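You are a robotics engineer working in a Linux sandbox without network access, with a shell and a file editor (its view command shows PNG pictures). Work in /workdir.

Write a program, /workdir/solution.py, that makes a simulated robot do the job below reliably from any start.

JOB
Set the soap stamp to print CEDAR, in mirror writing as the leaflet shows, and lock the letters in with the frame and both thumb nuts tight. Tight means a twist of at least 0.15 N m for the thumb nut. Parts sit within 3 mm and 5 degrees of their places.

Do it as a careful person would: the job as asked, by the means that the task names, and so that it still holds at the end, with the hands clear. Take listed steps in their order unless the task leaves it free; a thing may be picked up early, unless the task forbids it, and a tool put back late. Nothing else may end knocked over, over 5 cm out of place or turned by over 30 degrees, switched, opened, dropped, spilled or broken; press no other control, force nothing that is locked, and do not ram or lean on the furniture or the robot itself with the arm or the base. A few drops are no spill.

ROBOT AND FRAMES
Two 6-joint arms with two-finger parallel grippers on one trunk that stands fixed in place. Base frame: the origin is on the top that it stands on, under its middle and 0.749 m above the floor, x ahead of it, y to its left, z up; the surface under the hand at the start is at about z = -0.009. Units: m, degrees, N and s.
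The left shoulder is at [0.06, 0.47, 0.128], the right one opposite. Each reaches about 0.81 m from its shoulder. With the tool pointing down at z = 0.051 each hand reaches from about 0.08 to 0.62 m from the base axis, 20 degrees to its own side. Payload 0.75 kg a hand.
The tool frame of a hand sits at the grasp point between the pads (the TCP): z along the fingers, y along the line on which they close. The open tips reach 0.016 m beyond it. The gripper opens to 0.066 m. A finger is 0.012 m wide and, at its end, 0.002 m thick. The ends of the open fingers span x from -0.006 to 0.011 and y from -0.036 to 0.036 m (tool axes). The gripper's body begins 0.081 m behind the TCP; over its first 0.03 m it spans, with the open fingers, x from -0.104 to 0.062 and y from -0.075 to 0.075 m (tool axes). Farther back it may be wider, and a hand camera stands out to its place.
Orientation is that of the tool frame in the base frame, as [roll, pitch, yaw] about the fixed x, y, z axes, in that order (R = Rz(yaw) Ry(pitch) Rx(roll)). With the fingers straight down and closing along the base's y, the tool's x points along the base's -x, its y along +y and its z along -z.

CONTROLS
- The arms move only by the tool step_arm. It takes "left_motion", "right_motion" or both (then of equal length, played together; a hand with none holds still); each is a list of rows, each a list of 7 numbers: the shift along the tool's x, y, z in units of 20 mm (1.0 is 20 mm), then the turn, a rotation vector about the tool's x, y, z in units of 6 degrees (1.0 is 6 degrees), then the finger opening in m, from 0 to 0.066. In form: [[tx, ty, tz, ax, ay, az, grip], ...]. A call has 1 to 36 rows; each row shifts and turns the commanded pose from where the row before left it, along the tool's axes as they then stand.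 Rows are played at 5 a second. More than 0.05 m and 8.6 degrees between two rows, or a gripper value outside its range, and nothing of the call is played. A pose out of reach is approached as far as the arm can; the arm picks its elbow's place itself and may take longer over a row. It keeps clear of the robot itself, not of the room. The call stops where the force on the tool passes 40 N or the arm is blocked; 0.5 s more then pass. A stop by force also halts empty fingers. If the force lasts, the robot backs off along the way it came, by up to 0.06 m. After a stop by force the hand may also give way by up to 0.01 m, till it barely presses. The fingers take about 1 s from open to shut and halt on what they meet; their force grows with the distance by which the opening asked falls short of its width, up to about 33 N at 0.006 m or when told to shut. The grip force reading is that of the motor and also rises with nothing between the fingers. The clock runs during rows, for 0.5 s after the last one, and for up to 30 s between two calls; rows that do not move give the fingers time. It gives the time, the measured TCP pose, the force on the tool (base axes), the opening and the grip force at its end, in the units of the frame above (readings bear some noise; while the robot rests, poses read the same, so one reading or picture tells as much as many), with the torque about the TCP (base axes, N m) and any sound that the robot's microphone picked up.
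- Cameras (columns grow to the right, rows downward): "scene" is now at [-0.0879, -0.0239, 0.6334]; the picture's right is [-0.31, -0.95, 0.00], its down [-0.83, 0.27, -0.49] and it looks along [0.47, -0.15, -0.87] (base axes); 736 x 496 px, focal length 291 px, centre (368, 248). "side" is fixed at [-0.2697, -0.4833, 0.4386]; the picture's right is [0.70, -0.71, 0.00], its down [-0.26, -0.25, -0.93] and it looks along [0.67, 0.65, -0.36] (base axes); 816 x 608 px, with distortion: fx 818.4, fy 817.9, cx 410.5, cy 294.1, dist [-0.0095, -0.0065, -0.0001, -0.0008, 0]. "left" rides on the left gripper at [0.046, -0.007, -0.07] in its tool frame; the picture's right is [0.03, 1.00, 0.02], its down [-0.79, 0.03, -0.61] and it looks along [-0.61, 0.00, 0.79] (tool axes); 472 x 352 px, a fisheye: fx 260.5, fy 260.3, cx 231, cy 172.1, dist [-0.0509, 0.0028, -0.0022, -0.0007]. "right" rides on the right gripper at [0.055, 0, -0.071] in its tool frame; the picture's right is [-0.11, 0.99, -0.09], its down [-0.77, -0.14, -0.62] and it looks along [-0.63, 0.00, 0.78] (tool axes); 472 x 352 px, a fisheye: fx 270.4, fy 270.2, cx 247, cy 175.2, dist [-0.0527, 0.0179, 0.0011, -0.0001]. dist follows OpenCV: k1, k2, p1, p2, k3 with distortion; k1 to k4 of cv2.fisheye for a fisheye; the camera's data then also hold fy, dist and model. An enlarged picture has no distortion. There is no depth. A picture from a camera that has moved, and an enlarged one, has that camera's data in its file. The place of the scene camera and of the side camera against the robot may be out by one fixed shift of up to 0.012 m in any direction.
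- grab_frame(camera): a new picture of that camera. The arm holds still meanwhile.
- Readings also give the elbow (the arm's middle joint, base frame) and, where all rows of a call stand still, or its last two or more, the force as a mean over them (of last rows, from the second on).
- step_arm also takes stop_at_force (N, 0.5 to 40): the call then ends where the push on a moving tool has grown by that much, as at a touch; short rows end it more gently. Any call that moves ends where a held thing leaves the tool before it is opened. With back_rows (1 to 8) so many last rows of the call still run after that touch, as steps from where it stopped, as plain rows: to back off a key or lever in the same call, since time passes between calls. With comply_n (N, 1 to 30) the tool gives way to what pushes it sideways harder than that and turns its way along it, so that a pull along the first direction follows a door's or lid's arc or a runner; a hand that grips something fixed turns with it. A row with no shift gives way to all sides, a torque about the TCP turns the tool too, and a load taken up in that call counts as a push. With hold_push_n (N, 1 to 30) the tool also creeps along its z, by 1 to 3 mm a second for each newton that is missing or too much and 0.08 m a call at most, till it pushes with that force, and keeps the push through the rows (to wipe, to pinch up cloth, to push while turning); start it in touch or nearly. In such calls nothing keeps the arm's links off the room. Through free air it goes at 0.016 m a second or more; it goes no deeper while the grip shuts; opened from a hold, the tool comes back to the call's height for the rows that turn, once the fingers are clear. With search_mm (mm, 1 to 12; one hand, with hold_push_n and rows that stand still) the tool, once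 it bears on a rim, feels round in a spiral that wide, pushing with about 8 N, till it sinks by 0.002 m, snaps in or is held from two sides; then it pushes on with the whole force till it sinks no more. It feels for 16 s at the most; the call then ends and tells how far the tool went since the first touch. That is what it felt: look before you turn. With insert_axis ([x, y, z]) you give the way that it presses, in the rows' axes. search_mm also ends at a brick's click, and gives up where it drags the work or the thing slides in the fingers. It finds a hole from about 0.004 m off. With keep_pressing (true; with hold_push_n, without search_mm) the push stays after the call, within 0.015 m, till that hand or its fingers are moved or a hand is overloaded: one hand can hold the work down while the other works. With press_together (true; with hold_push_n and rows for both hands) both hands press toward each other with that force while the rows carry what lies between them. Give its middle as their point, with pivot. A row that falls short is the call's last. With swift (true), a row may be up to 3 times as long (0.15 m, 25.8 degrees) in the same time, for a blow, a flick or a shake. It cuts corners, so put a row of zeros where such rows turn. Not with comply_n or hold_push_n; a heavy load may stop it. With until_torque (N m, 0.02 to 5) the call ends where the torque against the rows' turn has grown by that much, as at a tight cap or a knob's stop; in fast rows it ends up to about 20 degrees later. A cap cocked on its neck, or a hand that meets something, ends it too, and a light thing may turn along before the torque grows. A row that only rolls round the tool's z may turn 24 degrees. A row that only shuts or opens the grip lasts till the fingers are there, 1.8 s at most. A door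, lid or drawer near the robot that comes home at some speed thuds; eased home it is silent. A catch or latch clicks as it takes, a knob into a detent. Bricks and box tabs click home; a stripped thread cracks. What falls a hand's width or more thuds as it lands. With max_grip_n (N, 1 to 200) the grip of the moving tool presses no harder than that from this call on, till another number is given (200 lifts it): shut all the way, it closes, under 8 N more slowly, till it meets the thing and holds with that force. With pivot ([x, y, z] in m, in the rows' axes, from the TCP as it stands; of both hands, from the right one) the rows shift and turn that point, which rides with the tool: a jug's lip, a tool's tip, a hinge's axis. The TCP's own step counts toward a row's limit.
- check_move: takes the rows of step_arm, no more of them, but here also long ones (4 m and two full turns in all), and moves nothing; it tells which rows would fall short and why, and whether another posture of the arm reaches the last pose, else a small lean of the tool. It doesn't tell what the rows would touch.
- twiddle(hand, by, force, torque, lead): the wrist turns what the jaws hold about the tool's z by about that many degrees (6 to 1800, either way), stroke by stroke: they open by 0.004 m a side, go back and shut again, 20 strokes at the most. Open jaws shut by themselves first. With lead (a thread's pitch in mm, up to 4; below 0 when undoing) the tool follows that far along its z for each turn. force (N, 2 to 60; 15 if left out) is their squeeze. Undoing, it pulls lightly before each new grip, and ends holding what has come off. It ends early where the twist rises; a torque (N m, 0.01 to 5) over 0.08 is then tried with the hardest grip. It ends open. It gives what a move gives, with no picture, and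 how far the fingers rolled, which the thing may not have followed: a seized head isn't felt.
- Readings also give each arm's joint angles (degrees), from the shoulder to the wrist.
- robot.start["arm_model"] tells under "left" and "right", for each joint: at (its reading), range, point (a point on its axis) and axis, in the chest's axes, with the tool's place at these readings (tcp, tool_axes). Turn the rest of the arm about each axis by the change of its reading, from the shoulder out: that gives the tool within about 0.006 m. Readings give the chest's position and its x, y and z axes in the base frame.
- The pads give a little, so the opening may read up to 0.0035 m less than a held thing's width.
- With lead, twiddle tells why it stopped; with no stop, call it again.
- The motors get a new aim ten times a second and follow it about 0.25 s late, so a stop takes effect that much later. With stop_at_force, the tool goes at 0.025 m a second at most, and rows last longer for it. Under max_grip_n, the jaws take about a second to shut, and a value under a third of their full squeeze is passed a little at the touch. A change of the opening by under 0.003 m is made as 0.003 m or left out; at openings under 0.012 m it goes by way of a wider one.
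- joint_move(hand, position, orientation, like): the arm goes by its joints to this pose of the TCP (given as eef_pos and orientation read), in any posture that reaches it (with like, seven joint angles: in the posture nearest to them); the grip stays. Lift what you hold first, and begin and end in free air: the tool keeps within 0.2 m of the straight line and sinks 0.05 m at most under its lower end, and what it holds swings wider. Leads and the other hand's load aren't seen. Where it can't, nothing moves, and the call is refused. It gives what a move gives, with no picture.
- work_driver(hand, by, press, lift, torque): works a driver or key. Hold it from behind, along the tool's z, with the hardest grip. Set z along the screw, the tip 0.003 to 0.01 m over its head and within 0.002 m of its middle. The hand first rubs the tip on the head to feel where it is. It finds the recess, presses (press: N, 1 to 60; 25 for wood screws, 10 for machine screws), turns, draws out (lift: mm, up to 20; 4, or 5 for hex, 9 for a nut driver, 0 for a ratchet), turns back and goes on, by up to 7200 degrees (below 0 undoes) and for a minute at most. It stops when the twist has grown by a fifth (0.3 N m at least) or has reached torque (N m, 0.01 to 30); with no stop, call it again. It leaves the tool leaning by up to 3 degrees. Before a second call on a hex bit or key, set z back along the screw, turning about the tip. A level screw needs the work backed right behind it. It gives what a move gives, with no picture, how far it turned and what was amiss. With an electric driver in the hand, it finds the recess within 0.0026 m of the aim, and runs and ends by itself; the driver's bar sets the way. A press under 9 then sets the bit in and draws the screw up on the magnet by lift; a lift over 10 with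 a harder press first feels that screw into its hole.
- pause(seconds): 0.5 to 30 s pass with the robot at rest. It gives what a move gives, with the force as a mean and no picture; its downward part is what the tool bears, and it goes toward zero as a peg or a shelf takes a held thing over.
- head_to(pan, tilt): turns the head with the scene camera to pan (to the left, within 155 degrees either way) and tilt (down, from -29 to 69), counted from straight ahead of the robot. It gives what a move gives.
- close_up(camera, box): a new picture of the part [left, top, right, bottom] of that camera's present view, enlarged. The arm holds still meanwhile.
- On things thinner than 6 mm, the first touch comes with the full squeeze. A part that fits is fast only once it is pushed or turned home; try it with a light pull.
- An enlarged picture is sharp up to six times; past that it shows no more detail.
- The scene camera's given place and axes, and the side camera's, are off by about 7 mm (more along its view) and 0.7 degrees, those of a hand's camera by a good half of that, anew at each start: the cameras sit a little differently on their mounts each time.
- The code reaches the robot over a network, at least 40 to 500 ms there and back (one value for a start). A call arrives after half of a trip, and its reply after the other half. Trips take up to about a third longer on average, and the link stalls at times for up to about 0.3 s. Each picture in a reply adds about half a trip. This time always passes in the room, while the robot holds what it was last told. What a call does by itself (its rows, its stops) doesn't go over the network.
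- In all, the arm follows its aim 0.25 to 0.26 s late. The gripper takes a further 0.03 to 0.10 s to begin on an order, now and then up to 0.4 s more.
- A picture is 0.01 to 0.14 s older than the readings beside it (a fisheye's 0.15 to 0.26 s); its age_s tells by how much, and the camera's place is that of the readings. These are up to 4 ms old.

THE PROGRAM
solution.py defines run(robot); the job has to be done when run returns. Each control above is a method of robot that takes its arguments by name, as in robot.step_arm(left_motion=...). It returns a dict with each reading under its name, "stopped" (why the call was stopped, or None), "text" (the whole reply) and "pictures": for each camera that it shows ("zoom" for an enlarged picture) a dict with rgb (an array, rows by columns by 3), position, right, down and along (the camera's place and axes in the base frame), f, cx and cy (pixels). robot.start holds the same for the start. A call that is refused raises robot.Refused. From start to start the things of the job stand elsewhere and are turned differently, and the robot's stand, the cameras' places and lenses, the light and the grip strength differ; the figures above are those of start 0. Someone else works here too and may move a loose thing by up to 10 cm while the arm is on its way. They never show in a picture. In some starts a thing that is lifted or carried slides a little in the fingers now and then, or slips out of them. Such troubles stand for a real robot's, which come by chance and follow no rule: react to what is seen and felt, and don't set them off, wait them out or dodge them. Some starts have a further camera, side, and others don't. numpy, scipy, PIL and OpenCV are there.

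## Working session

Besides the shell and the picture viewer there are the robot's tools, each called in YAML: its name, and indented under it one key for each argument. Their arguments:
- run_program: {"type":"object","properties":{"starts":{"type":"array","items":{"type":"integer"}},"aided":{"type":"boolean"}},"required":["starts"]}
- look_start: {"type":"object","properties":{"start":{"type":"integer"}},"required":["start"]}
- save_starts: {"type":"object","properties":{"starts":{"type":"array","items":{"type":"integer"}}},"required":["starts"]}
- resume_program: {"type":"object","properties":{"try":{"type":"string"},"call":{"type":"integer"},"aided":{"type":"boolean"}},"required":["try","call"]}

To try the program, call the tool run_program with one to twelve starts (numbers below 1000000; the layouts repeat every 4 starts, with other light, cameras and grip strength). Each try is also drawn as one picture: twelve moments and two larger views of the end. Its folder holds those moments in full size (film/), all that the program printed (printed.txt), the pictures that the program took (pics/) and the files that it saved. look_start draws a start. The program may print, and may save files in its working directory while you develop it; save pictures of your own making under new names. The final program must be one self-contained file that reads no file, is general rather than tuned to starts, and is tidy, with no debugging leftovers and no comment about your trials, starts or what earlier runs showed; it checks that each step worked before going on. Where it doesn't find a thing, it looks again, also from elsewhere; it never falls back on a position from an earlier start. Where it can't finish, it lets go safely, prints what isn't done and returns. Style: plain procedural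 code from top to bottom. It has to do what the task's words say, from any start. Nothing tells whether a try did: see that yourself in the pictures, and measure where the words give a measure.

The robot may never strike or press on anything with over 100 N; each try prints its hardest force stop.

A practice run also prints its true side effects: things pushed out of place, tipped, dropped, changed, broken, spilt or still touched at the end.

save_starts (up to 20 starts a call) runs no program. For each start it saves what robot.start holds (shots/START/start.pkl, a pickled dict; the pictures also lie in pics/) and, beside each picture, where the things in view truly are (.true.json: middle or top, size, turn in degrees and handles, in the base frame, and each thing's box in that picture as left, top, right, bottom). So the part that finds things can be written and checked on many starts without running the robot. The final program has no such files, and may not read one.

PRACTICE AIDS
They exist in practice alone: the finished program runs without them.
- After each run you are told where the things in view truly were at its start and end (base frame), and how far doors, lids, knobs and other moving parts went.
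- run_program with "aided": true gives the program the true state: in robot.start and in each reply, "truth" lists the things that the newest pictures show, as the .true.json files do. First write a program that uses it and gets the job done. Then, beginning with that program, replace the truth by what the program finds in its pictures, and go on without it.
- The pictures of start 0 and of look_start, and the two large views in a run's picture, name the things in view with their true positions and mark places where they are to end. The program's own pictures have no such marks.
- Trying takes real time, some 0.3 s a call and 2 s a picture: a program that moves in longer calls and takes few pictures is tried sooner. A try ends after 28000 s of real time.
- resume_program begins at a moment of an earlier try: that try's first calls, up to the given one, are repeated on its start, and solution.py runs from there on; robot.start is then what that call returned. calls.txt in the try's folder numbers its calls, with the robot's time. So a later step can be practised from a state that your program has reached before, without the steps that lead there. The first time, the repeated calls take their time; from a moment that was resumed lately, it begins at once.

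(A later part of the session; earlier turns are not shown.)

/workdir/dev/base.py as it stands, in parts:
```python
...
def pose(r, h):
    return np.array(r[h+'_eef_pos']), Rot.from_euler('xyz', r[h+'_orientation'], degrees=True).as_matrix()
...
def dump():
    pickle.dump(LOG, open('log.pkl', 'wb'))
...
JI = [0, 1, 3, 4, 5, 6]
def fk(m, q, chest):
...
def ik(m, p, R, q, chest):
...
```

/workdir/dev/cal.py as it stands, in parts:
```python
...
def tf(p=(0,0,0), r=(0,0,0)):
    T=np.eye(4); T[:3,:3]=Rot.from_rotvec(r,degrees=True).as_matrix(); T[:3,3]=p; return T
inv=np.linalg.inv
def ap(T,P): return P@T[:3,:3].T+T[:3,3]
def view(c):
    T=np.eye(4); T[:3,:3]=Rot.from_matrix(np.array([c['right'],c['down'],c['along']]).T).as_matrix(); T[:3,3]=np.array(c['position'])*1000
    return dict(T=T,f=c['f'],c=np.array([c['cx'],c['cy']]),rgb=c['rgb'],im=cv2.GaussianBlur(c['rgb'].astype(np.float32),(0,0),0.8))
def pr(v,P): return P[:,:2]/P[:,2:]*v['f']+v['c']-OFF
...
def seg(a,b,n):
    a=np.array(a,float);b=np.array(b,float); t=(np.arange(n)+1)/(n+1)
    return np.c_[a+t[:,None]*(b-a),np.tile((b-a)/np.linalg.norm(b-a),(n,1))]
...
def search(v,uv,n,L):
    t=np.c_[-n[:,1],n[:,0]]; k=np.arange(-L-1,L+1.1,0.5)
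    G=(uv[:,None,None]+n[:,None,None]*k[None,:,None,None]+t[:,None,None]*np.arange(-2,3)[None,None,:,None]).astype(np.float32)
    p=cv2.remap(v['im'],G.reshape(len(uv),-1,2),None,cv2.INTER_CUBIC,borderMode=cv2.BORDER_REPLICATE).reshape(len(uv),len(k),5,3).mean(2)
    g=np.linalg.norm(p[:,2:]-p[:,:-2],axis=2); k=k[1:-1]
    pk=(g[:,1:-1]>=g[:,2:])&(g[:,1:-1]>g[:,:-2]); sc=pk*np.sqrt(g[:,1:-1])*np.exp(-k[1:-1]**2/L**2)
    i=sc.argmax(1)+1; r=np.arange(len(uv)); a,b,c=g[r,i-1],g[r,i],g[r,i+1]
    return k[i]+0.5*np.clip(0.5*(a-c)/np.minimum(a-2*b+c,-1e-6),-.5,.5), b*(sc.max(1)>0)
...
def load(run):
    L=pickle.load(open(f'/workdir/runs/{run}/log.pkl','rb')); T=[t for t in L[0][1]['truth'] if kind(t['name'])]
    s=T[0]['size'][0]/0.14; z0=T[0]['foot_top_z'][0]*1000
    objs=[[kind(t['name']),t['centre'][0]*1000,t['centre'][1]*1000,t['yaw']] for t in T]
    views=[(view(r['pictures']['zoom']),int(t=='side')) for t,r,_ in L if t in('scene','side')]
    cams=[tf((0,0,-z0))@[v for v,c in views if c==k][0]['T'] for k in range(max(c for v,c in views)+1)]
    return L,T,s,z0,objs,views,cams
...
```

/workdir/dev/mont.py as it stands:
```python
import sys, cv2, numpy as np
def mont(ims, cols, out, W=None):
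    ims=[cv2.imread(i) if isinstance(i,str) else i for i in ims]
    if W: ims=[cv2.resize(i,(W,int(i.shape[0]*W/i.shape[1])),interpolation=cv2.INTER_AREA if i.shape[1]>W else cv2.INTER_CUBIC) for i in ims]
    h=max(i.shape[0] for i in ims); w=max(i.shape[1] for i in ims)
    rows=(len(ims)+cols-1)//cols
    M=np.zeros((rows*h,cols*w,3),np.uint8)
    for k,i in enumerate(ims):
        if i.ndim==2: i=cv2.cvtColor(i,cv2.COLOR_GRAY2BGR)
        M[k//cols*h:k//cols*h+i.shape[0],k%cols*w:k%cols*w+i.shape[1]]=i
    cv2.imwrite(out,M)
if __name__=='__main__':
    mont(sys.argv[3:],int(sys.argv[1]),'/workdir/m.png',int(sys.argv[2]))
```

```bash
cd /workdir; cat > dev/cal3.py <<'E'
from cal import *
from base import fk, ik, pose, JI
for st in range(4):
    objs,cams,D,s,z0,info=pickle.load(open(f'/workdir/dev/cal2_{st}.pkl','rb'))
    print('start',st)
    for ci,h,x,c0 in info:
        p,R=pose(x[1],h); T=np.eye(4); T[:3,:3]=R; T[:3,3]=p*1000-[0,0,z0]
        M=inv(T)@c0; Tt=cams[ci]@inv(M); q=np.array(x[1][h+'_joint angles'])[JI]
        d=p[:2]-[0.06,0.47 if h=='left' else -0.47]; A=tf(r=(0,0,np.degrees(np.arctan2(d[1],d[0]))))[:3,:3]
        if st<2: print(h[0],q[[0,1,2,4,5]].round(0),'dp',(A.T@(Tt[:3,3]-T[:3,3])).round(1),'dr',(A.T@Rot.from_matrix(Tt[:3,:3]@R.T).as_rotvec(degrees=True)).round(1))
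        elif abs(q[5]-q[0])<3 and abs(p[1])<.11: print(h[0],q[[0,1,2,4,5]].round(0),'dp',(A.T@(Tt[:3,3]-T[:3,3])).round(1),'dr',(A.T@Rot.from_matrix(Tt[:3,:3]@R.T).as_rotvec(degrees=True)).round(1))
E
python3 dev/cal3.py
```

```text
start 0
l [ 63.  29.  65.  87. -43.] dp [-2.3  1.3  4.5] dr [-4.   1.1 -2.7]
l [64. 29. 65. 87. 63.] dp [-4.6  4.9  4.6] dr [-4.5  0.9 -2.7]
l [63. 31. 73. 77. 63.] dp [-3.4  4.2  4.7] dr [-4.4  1.  -2.2]
l [ 64.  31.  73.  77. -43.] dp [-1.6  0.7  4.4] dr [-4.   1.1 -2.2]
l [ 64.  31.  69.  82. 106.] dp [-5.8  3.9  4.5] dr [-4.3  0.7 -2.3]
l [56. 44. 52. 85. 56.] dp [-3.3  4.8  3.2] dr [-4.7  1.1 -2.7]
l [ 56.  44.  51.  86. -51.] dp [-1.5  0.7  3.5] dr [-4.   1.4 -2.7]
l [42. 27. 74. 81. 41.] dp [-1.9  3.7  2. ] dr [-4.2  1.  -2.4]
l [ 41.  28.  80.  73. -65.] dp [-0.1 -0.3  1.9] dr [-3.5  1.5 -2. ]
l [40. 13. 95. 74. 39.] dp [-0.8  3.2  0.8] dr [-4.3  1.2 -2.1]
l [ 40.  14. 101.  66. -67.] dp [ 0.5 -1.2  1.4] dr [-3.4  1.5 -1.7]
l [51. 12. 96. 74. 51.] dp [-1.5  3.1  2.5] dr [-4.3  1.3 -1.9]
l [ 51.  14. 102.  65. -55.] dp [-0.  -0.8  2.3] dr [-3.6  1.3 -1.7]
r [66. 42. 42. 97. -7.] dp [-3.9 -1.9 -4.2] dr [4.2 2.  0.1]
r [66. 42. 42. 97. 66.] dp [-4.5 -9.8 -4.3] dr [4.3 2.4 0.1]
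r [66. 42. 53. 86. -7.] dp [-3.8 -1.4 -4.1] dr [ 4.2  1.9 -0.8]
r [ 66.  42.  48.  91. 143.] dp [-12.2 -11.6  -4.1] dr [ 4.7  2.5 -0.5]
r [56. 44. 51. 86. 56.] dp [ -1.2 -10.4  -2. ] dr [ 7.3  3.1 -0.3]
r [ 56.  45.  51.  86. -17.] dp [-3.3 -0.4 -3.9] dr [ 4.2  2.  -0.8]
r [46. 18. 88. 76. 46.] dp [-0.2 -4.6 -5.4] dr [ 4.2  2.2 -1.5]
r [ 46.  19.  94.  68. -27.] dp [-2.1  2.4 -4.5] dr [ 4.   1.8 -2. ]
r [51. 17. 90. 76. 51.] dp [-0.8 -5.9 -5.5] dr [ 4.4  2.4 -1.6]
r [ 51.  18.  95.  68. -22.] dp [-2.5  2.1 -4.4] dr [ 4.   1.9 -2. ]
r [ 56.   3. 107.  71.  56.] dp [-1.8 -5.2 -5.2] dr [ 4.2  2.4 -1.8]
r [ 56.   6. 113.  62. -17.] dp [-2.5  2.5 -4.7] dr [ 3.9  1.9 -2.4]
r [59. 11. 96. 74. 59.] dp [-2.6 -6.2 -5.1] dr [ 4.2  2.4 -1.5]
r [ 59.  14. 101.  65. -14.] dp [-2.8  1.3 -4.4] dr [ 3.9  1.9 -2.2]
start 1
l [ 60.   8.  96.  77. -37.] dp [-7.9  0.3  6. ] dr [-3.3 -0.7  5.3]
l [ 60.  12. 102.  67.  60.] dp [-6.2 -6.  -2.8] dr [-1.  -2.6  5.6]
l [ 61.  12. 102.  67. -37.] dp [-6.1  4.   5.6] dr [-5.7  0.4  5.7]
l [ 61.  11. 100.  72. 112.] dp [  2.3 -10.    6.6] dr [-2.4 -0.9  5.6]
l [49. 23. 88. 71. 49.] dp [-6.1 -7.4  6.3] dr [-3.2 -1.   5.6]
l [ 49.  23.  88.  71. -49.] dp [-7.3  3.5  5.7] dr [-3.4 -0.5  5.6]
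l [ 33.   2. 108.  71.  32.] dp [-8.3 -6.2  5.1] dr [-3.5 -0.9  5.6]
l [ 33.   5. 113.  62. -65.] dp [-5.8  4.1  4.8] dr [-3.2 -0.3  5.9]
l [ 36.  -5. 116.  70.  36.] dp [-7.7 -8.3  5.3] dr [-3.2 -1.   5.6]
l [ 37.  -2. 122.  61. -61.] dp [-6.2  2.7  5. ] dr [-3.1 -0.3  6. ]
l [ 52.  -6. 118.  70.  52.] dp [ -5.5 -11.2   6.5] dr [-2.9 -1.   5.7]
r [ 72.  45.  36. 100. -10.] dp [ 2.2  2.  -1.8] dr [-1.4 -0.3  2.7]
r [ 72.  46.  35. 100.  72.] dp [ 4.4  0.1 -1.5] dr [-1.8 -0.3  2.7]
r [72. 46. 49. 88. 72.] dp [ 4.1 -0.2 -1.2] dr [-1.7 -0.4  3.1]
r [ 72.  46.  50.  87. -10.] dp [ 2.2  1.7 -1.6] dr [-1.3 -0.2  3.1]
r [ 72.  46.  43.  94. 140.] dp [ 2.6 -2.  -1.4] dr [-2.  -0.2  3. ]
r [64. 45. 50. 86. 64.] dp [ 4.3  0.4 -1.2] dr [-1.6 -0.6  3.1]
r [ 64.  45.  50.  86. -18.] dp [ 2.5  2.4 -1. ] dr [-1.3 -0.2  3.1]
r [54. 45. 41. 96. 54.] dp [ 4.6  1.3 -1. ] dr [-1.5 -0.6  2.9]
r [ 54.  45.  50.  87. -28.] dp [ 2.6  2.9 -0.7] dr [-1.2 -0.1  3.1]
r [59. 45. 41. 95. 58.] dp [ 5.   0.8 -1.2] dr [-1.5 -0.4  2.9]
r [ 59.  45.  50.  86. -23.] dp [ 2.4  2.3 -1.1] dr [-1.3 -0.2  3.1]
r [64. 25. 77. 81. 63.] dp [ 4.5 -1.  -1.3] dr [-1.6 -0.6  3.3]
r [ 64.  25.  83.  72. -18.] dp [ 2.8  1.3 -0.7] dr [-1.3 -0.1  3.4]
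r [65. 30. 66. 85. 64.] dp [ 4.3 -0.5 -1.3] dr [-1.7 -0.6  3.2]
r [ 65.  32.  72.  76. -17.] dp [ 2.5  1.7 -0.9] dr [-1.3 -0.2  3.3]
start 2
l [67. 14. 88. 80. 66.] dp [-2.2 -4.6 -4.3] dr [2.8 0.1 1. ]
l [54. 24. 85. 72. 53.] dp [-6.7 -1.9 -4.5] dr [ 3.2 -0.2  0.7]
r [64. 45. 51. 86. 64.] dp [0.5 1.8 4.5] dr [-0.8 -0.6  0.6]
r [53. 42. 48. 92. 52.] dp [2.1 1.5 6. ] dr [-1.6  0.2  0.2]
r [59. 33. 64. 85. 59.] dp [-0.4  0.5  4.7] dr [-0.8 -0.6  0.5]
r [66. 26. 74. 82. 66.] dp [-0.3  1.4  4.7] dr [-1.1 -0.4  0.5]
start 3
l [63. 39. 48. 94. 63.] dp [-6.8  8.5  0.8] dr [-3.6  2.4 -1.9]
l [63. 39. 59. 83. 63.] dp [-6.8  8.6  0.7] dr [-3.6  2.4 -1.4]
l [54. 44. 52. 86. 54.] dp [-5.8  8.8  0.8] dr [-3.9  2.5 -1.5]
r [62. 36. 53. 92. 62.] dp [ 8.5  7.1 -5.7] dr [-2.8 -2.4  1.7]
r [62. 37. 62. 82. 62.] dp [ 8.8  7.2 -5.7] dr [-2.7 -2.4  2.1]
r [54. 44. 51. 86. 54.] dp [ 7.6  6.7 -5.7] dr [-2.7 -2.3  2. ]
```

```bash
cd /workdir; cat > t1.py <<'E'
import sys; sys.path.insert(0,'dev')
from mont import *; import pickle
ims=[cv2.imread(f'shots/{i}/pics/000_{"left" if i%4==3 else "right" if i not in(6,10,18) else "left"}.png')[:220,60:412] for i in range(20)]
mont(ims,4,'m.png')
E
python3 t1.py
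```

```text
(no output)
```

View /workdir/m.png

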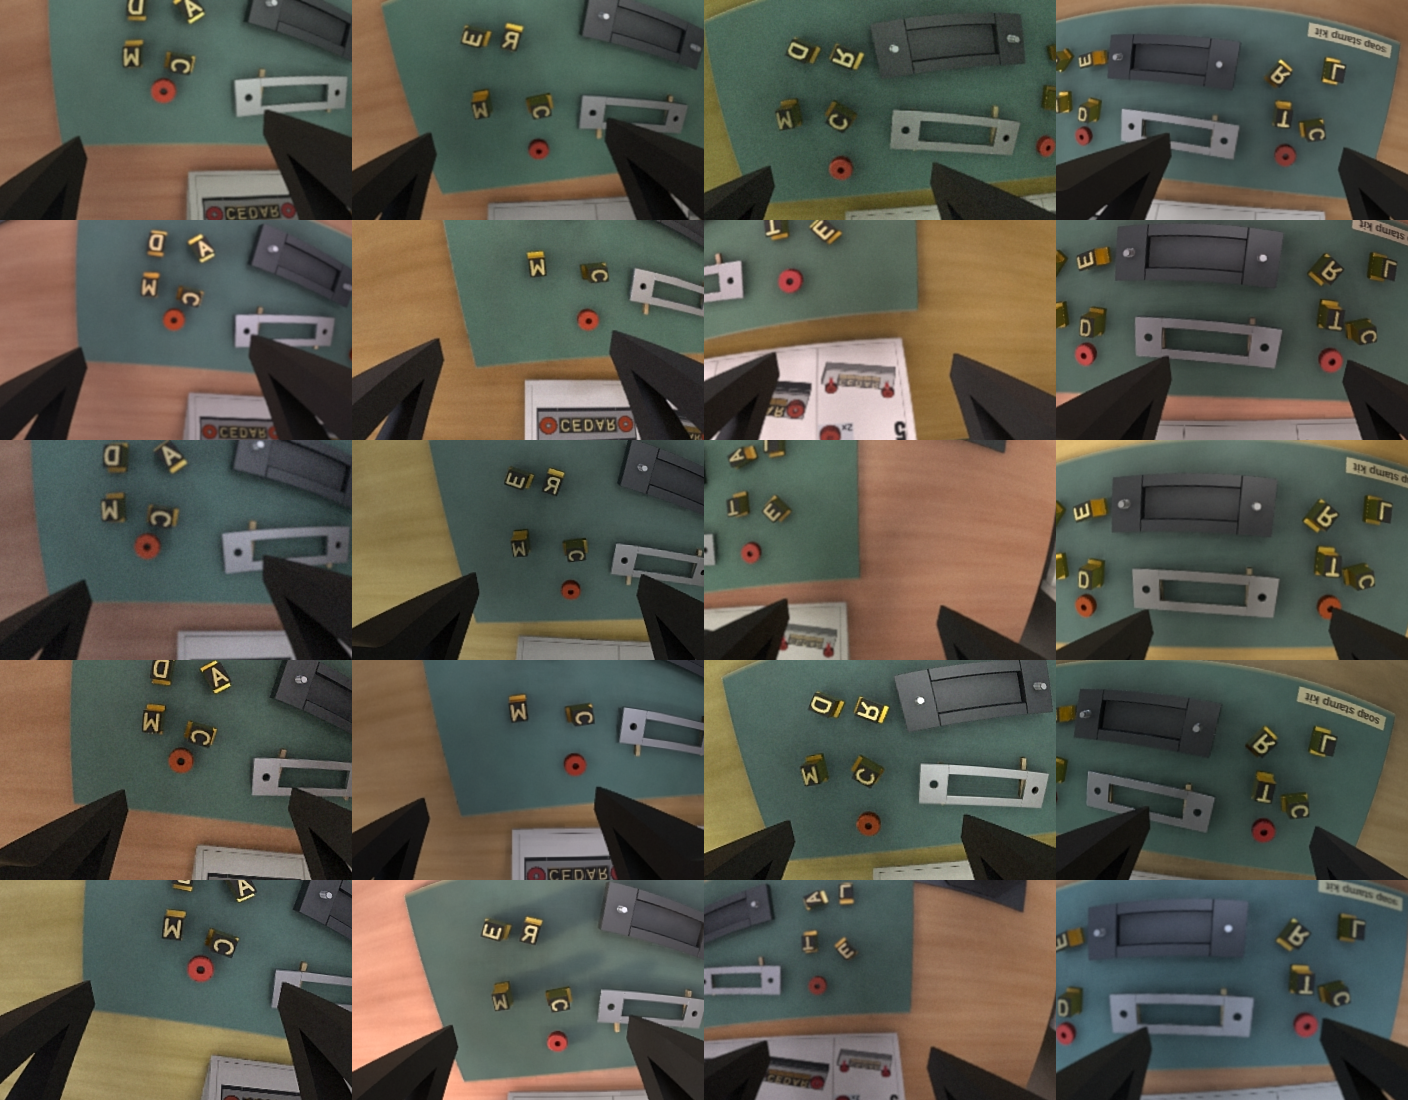

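```bash
cd /workdir; cat > dev/cal4.py <<'E'
from cal import *
acc={}
for st in (0,1,3):
    L,T,s,z0,objs,views,cams=load(f'005_start{st}')
    objs,cams,D,s,z0,info=pickle.load(open(f'/workdir/dev/cal2_{st}.pkl','rb'))
    hv={x[1]['time']:r for t,r,x in L if t=='hand'}
    views=[v for v in views if v[1]==0]+[(view(hv[x[1]['time']]['pictures']['zoom']),ci) for ci,h,x,c0 in info]
    for t,o in zip(T,objs):
        if o[0]!='block': continue
        M=tf((o[1],o[2],0),(0,0,o[3]))@np.diag([s,s,s,1])
        X,Y=np.meshgrid((np.arange(360)-180)/18,(216-np.arange(432))/18); P=np.c_[X.ravel(),Y.ravel(),0*X.ravel()+29.9]
        for v,ci in views:
            Pc=ap(inv(cams[ci])@M,P); uv=pr(v,Pc)
            if Pc[:,2].min()<10 or uv.min()<0 or uv[:,0].max()>v['im'].shape[1] or uv[:,1].max()>(v['im'].shape[0] if ci==0 else 160): continue
            im=cv2.remap(v['rgb'].astype(np.float32),uv.reshape(432,360,2).astype(np.float32),None,cv2.INTER_CUBIC)
            acc.setdefault(t['name'][7],[]).append(im/np.percentile(im,95)*220)
ims=[]
pickle.dump({k:np.median(v,0) for k,v in acc.items()},open('/workdir/dev/letters.pkl','wb'))
for k in 'cedartlm':
    im=np.clip(np.median(acc[k],0),0,255).astype(np.uint8)[...,::-1].copy()
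    for x in range(-8,9,2):
        for y in range(-10,11,2): cv2.circle(im,(180+18*x,216+18*y),3 if x*y==0 else 1,(0,0,255),-1)
    ims.append(im)
mont(ims,4,'/workdir/m.png')
L=pickle.load(open('runs/005_start2/log.pkl','rb'))
mont([np.clip(255*(L[k][1]['pictures']['zoom']['rgb'][...,::-1]/255.)**0.55,0,255).astype(np.uint8) for k in (11,12,13)],3,'/workdir/m2.png')
for k in (11,12,13):
    r,x=L[k][1:]; v=view(r['pictures']['zoom']); from base import pose
    p,R=pose(x[1],x[0]); T=np.eye(4); T[:3,:3]=R; T[:3,3]=p*1000; print(v['f'],v['c'],x[1][x[0]+'_finger_gap'],(inv(T)@v['T'])[:3,3])
E
python3 dev/cal4.py
```

```text
455.7 [237.4 188. ] 0.0449 [ 48.39  -6.61 -72.35]
455.7 [237.4 188. ] 0.0252 [ 48.29  -6.44 -72.34]
455.7 [237.4 188. ] 0.0 [ 48.37  -6.61 -72.54]
```

View /workdir/m.png

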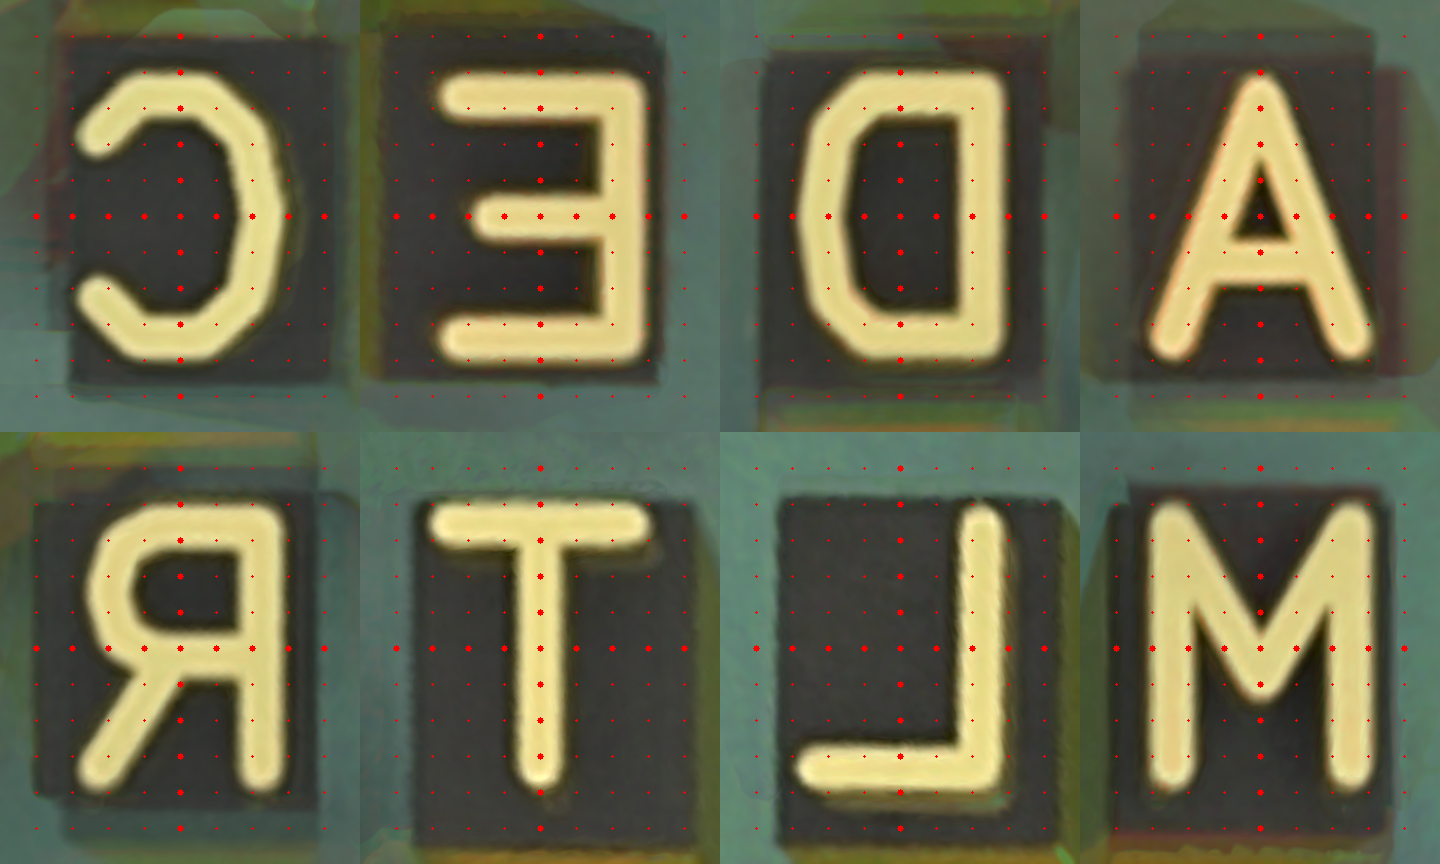

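View /workdir/m2.png

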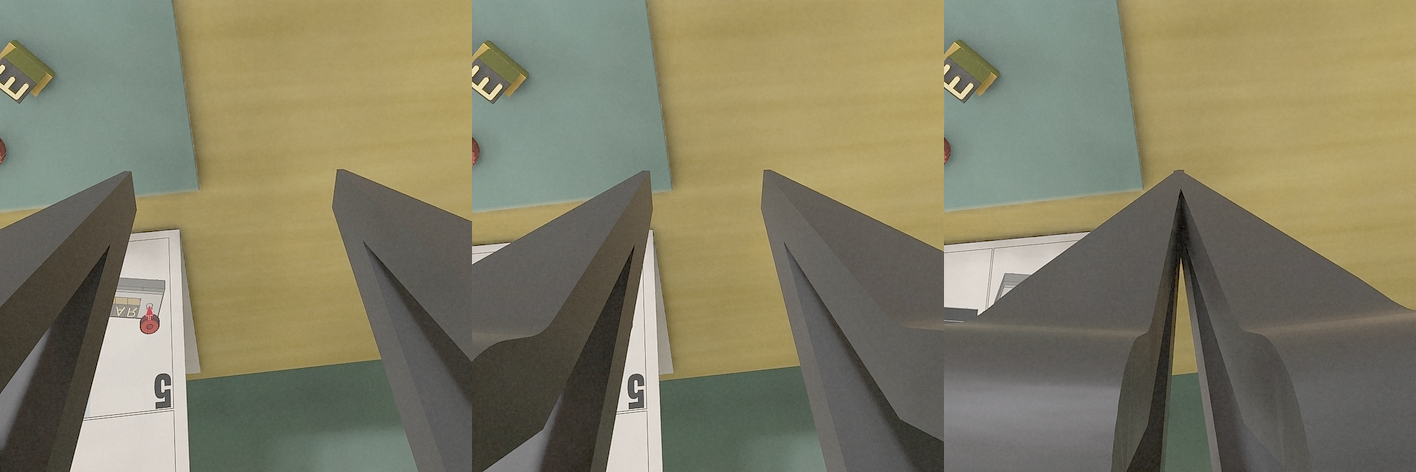

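```bash
cd /workdir; cat > dev/cal5.py <<'E'
from cal import *
from base import fk, ik, pose, JI
from scipy.optimize import least_squares
def TT(p,R): T=np.eye(4); T[:3,:3]=R; T[:3,3]=p*1000; return T
F=[]
for st in (0,1,2,3):
    objs,cams,D,s,z0,info=pickle.load(open(f'/workdir/dev/cal2_{st}.pkl','rb'))
    L=pickle.load(open(f'/workdir/runs/005_start{st}/log.pkl','rb')); S=L[0][1]; ch=np.array(S['chest position'])
    for hand in('left','right'):
        m=S['arm_model'][hand]; dat=[]; Ms=[]
        for ci,h,x,c0 in info:
            if h!=hand: continue
            p,R=pose(x[1],h); q=np.array(x[1][h+'_joint angles'])[JI]; q=ik(m,p,R,q,ch)
            Ms.append(inv(TT(p,R))@tf((0,0,z0))@c0); dat.append((q,tf((0,0,z0))@cams[ci]))
        M=Ms[0].copy(); M[:3,3]=np.mean([a[:3,3] for a in Ms],0); M[:3,:3]=Rot.from_matrix([a[:3,:3] for a in Ms]).mean().as_matrix()
        sig=np.r_[[4]*6,[4]*3,[.3]*3,[1.5]*3,[.2]*3,1,1]
        def res(x,raw=False):
            o=[]
            for q,C in dat:
                g=np.r_[0,np.sin(np.radians(q[1]))-.5,0,0,0,0]*x[18]+np.r_[0,0,np.sin(np.radians(q[1]+q[2]))-1,0,0,0]*x[19]
                T=tf(x[12:15],x[15:18])@TT(*fk(m,q+x[:6]+g,ch)[:2]); T2=C@inv(tf(x[6:9])@M@tf(r=x[9:12]))
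                o.append(np.r_[T2[:3,3]-T[:3,3],Rot.from_matrix(T2[:3,:3]@T[:3,:3].T).as_rotvec(degrees=True)])
            return np.array(o) if raw else np.r_[(np.array(o)/[.4,.4,.4,.1,.1,.1]).ravel(),x/sig]
        x=least_squares(res,np.zeros(20),loss='soft_l1').x; x=least_squares(res,x,loss='cauchy',f_scale=2).x
        print(st,hand,'dq',x[:6],'dM',x[6:9],'base',x[12:15],'g',x[18:],'res',1.48*np.median(np.abs(res(x,True)),0))
        F.append((tf(x[6:9]*[1,1,0])@M,[(view(r['pictures']['zoom']),y[1][hand+'_finger_gap']*1000) for t,r,y in L if t=='fing' and y[0]==hand][:3]))
# finger outline
G=np.array([[4,0,15],[4,1.5,15],[-5,0,15],[-9,2,-20],[8,14,-10.]]); EDG=[(0,2,8),(2,3,25),(1,4,25),(0,1,2)]
def fe(G,gap):
    E=np.concatenate([seg(G[a],G[b],n) for a,b,n in EDG])+[0,gap/2,0,0,0,0]; return np.r_[E,E*[1,-1,1,1,-1,1]]
M,vs=F[4]
def tri(u1,u2,v,gap):
    r=[M[:3,:3]@np.r_[(np.array(u)+.5-v['c'])/v['f'],1] for u in(u1,u2)]; return r
for nm,(a,b) in dict(A=((131,171),(177,170)),A2=((337,169),(292,170)),B=((125,171),(171,170)),C=((136,209),(180,208)),C2=((332,208),(289,208))).items():
    r=tri(a,b,vs[1][0],0); dy=(vs[1][1]-vs[2][1])/2*(1 if '2' in nm else -1); t=np.linalg.lstsq(np.c_[r[0],-r[1]],[0,dy,0],rcond=None)[0]; print(nm,M[:3,3]+t[0]*r[0])
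def hit(u,v,z): r=tri(u,u,v,0)[0]; return M[:3,3]+r*(z-M[2,3])/r[2]
v,g=vs[1]
G=np.array([hit(u,v,z)*[1,-1,1]-[0,g/2,0] for u,z in(((131,171),15),((125,171),15),((136,209),15),((92,400),-25),((0,238),-5))]); print(G)
Ms=[f[0] for f in F]; X=np.zeros(15+6*len(F))
for Lw in (25,25,18,12,8,5,3,3):
    def mdl(x,k,v,g):
        E=fe(G+x[:15].reshape(5,3),g); A=inv(tf(x[15+6*k:18+6*k])@Ms[k]@tf(r=x[18+6*k:21+6*k])); uv=pr(v,ap(A,E[:,:3])); t=pr(v,ap(A,E[:,:3]+.1*E[:,3:]))-uv
        return uv,np.c_[t[:,1],-t[:,0]]/np.linalg.norm(t,axis=1)[:,None]
    obs=[]
    for k,(M,vs) in enumerate(F):
        for v,g in vs:
            uv,n=mdl(X,k,v,g); ok=(uv>4).all(1)&(uv<467).all(1)
            if ok.sum()<3: continue
            d,w=search(v,uv[ok],n[ok],Lw); obs.append((k,v,g,ok,n[ok],uv[ok]+n[ok]*d[:,None]))
    sig=np.r_[[5]*11,.01,5,5,.01,np.tile([.5,.5,2.5,.25,.25,.25],len(F))]
    f=lambda x:np.r_[np.concatenate([((mdl(x,k,v,g)[0][ok]-tg)*n).sum(1) for k,v,g,ok,n,tg in obs]),x/sig]
    X=least_squares(f,X,loss='soft_l1',f_scale=max(1.5,Lw/5),max_nfev=8).x
print(G+X[:15].reshape(5,3)); print(X[15:].reshape(-1,6)); print(np.median(np.abs(f(X))))
E
time python3 dev/cal5.py
```

```text
0 left dq [-1.1  -0.52 -0.73  3.17  2.   -3.9 ] dM [-2.81  1.28 -0.65] base [ 0.78  2.22 -0.09] g [-0.02  0.09] res [0.2  0.3  0.17 0.12 0.07 0.04]
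0 right dq [-1.72  0.21 -0.02  4.3   2.42 -1.01] dM [-5.98  3.69  2.41] base [ 3.94 -3.27 -0.74] g [-0.02  0.37] res [0.31 0.23 0.17 0.08 0.13 0.03]
1 left dq [-0.96  0.06  0.04  2.87 -0.49  3.31] dM [ 7.4   0.59 -7.01] base [-1.65  0.2   0.47] g [0.01 0.27] res [0.24 0.3  0.2  0.09 0.07 0.04]
1 right dq [ 0.6   0.33 -0.09 -1.53 -0.21 -2.11] dM [-0.69  1.53  0.01] base [1.38 0.17 0.02] g [-0.04  0.24] res [0.12 0.18 0.19 0.07 0.02 0.03]
2 left dq [ 0.61  1.21 -0.17 -2.57 -0.73  1.93] dM [ 7.01  3.13 -1.6 ] base [-1.37 -1.4   0.02] g [-0.15 -0.74] res [0.41 0.74 0.41 0.07 0.13 0.06]
2 right dq [ 0.42 -0.13  0.31 -0.73 -0.92  0.29] dM [ 1.83 -1.73 -3.18] base [ 1.68 -0.74  0.06] g [ 0.03 -0.55] res [0.55 0.17 0.78 0.17 0.09 0.08]
3 left dq [-1.78  0.29 -0.18  3.36  2.63 -3.25] dM [-2.08  0.57 -1.88] base [ 2.12  0.95 -0.08] g [-0.11  0.5 ] res [0.24 0.15 0.18 0.06 0.04 0.04]
3 right dq [ 1.53  0.57 -0.32 -2.64 -2.58 -0.48] dM [-1.27  0.43  3.1 ] base [-3.23  0.98 -0.44] g [ 0.05 -0.17] res [0.15 0.16 0.13 0.08 0.05 0.03]
A [  8.44 -22.56  14.64]
A2 [ 8.51 22.02 14.4 ]
B [  8.41 -23.86  14.73]
C [ -1.03 -22.41  14.2 ]
C2 [-1.36 21.96 14.  ]
[[  8.24   0.19  15.  ]
 [  8.26   1.47  15.  ]
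 [ -1.55   0.14  15.  ]
 [-12.55   2.3  -25.  ]
 [  5.69  20.54  -5.  ]]
[[  8.32  -0.09  15.56]
 [  8.26   1.4   15.87]
 [ -1.48  -0.2   15.31]
 [-16.16   3.92 -25.  ]
 [ 12.4   10.69  -5.  ]]
[[ 0.13 -0.28 -0.16  0.26  0.11 -0.12]
 [-0.02  0.21  6.42 -0.08 -0.36 -0.24]
 [ 0.24 -0.25 -4.76 -0.14 -0.2  -0.11]
 [ 0.03  0.72 -1.03 -0.22 -0.16  0.44]
 [-0.07  0.05  0.09  0.19  0.1  -0.02]
 [-0.09  0.01 -3.73 -0.1  -0.5   0.31]
 [ 0.01 -0.21  0.72 -0.06  0.22 -0.11]
 [-0.25  0.53  3.02  0.11 -0.32  0.2 ]]
0.2190181603222973
real	0m26.718s
user	0m30.205s
sys	0m0.083s
```

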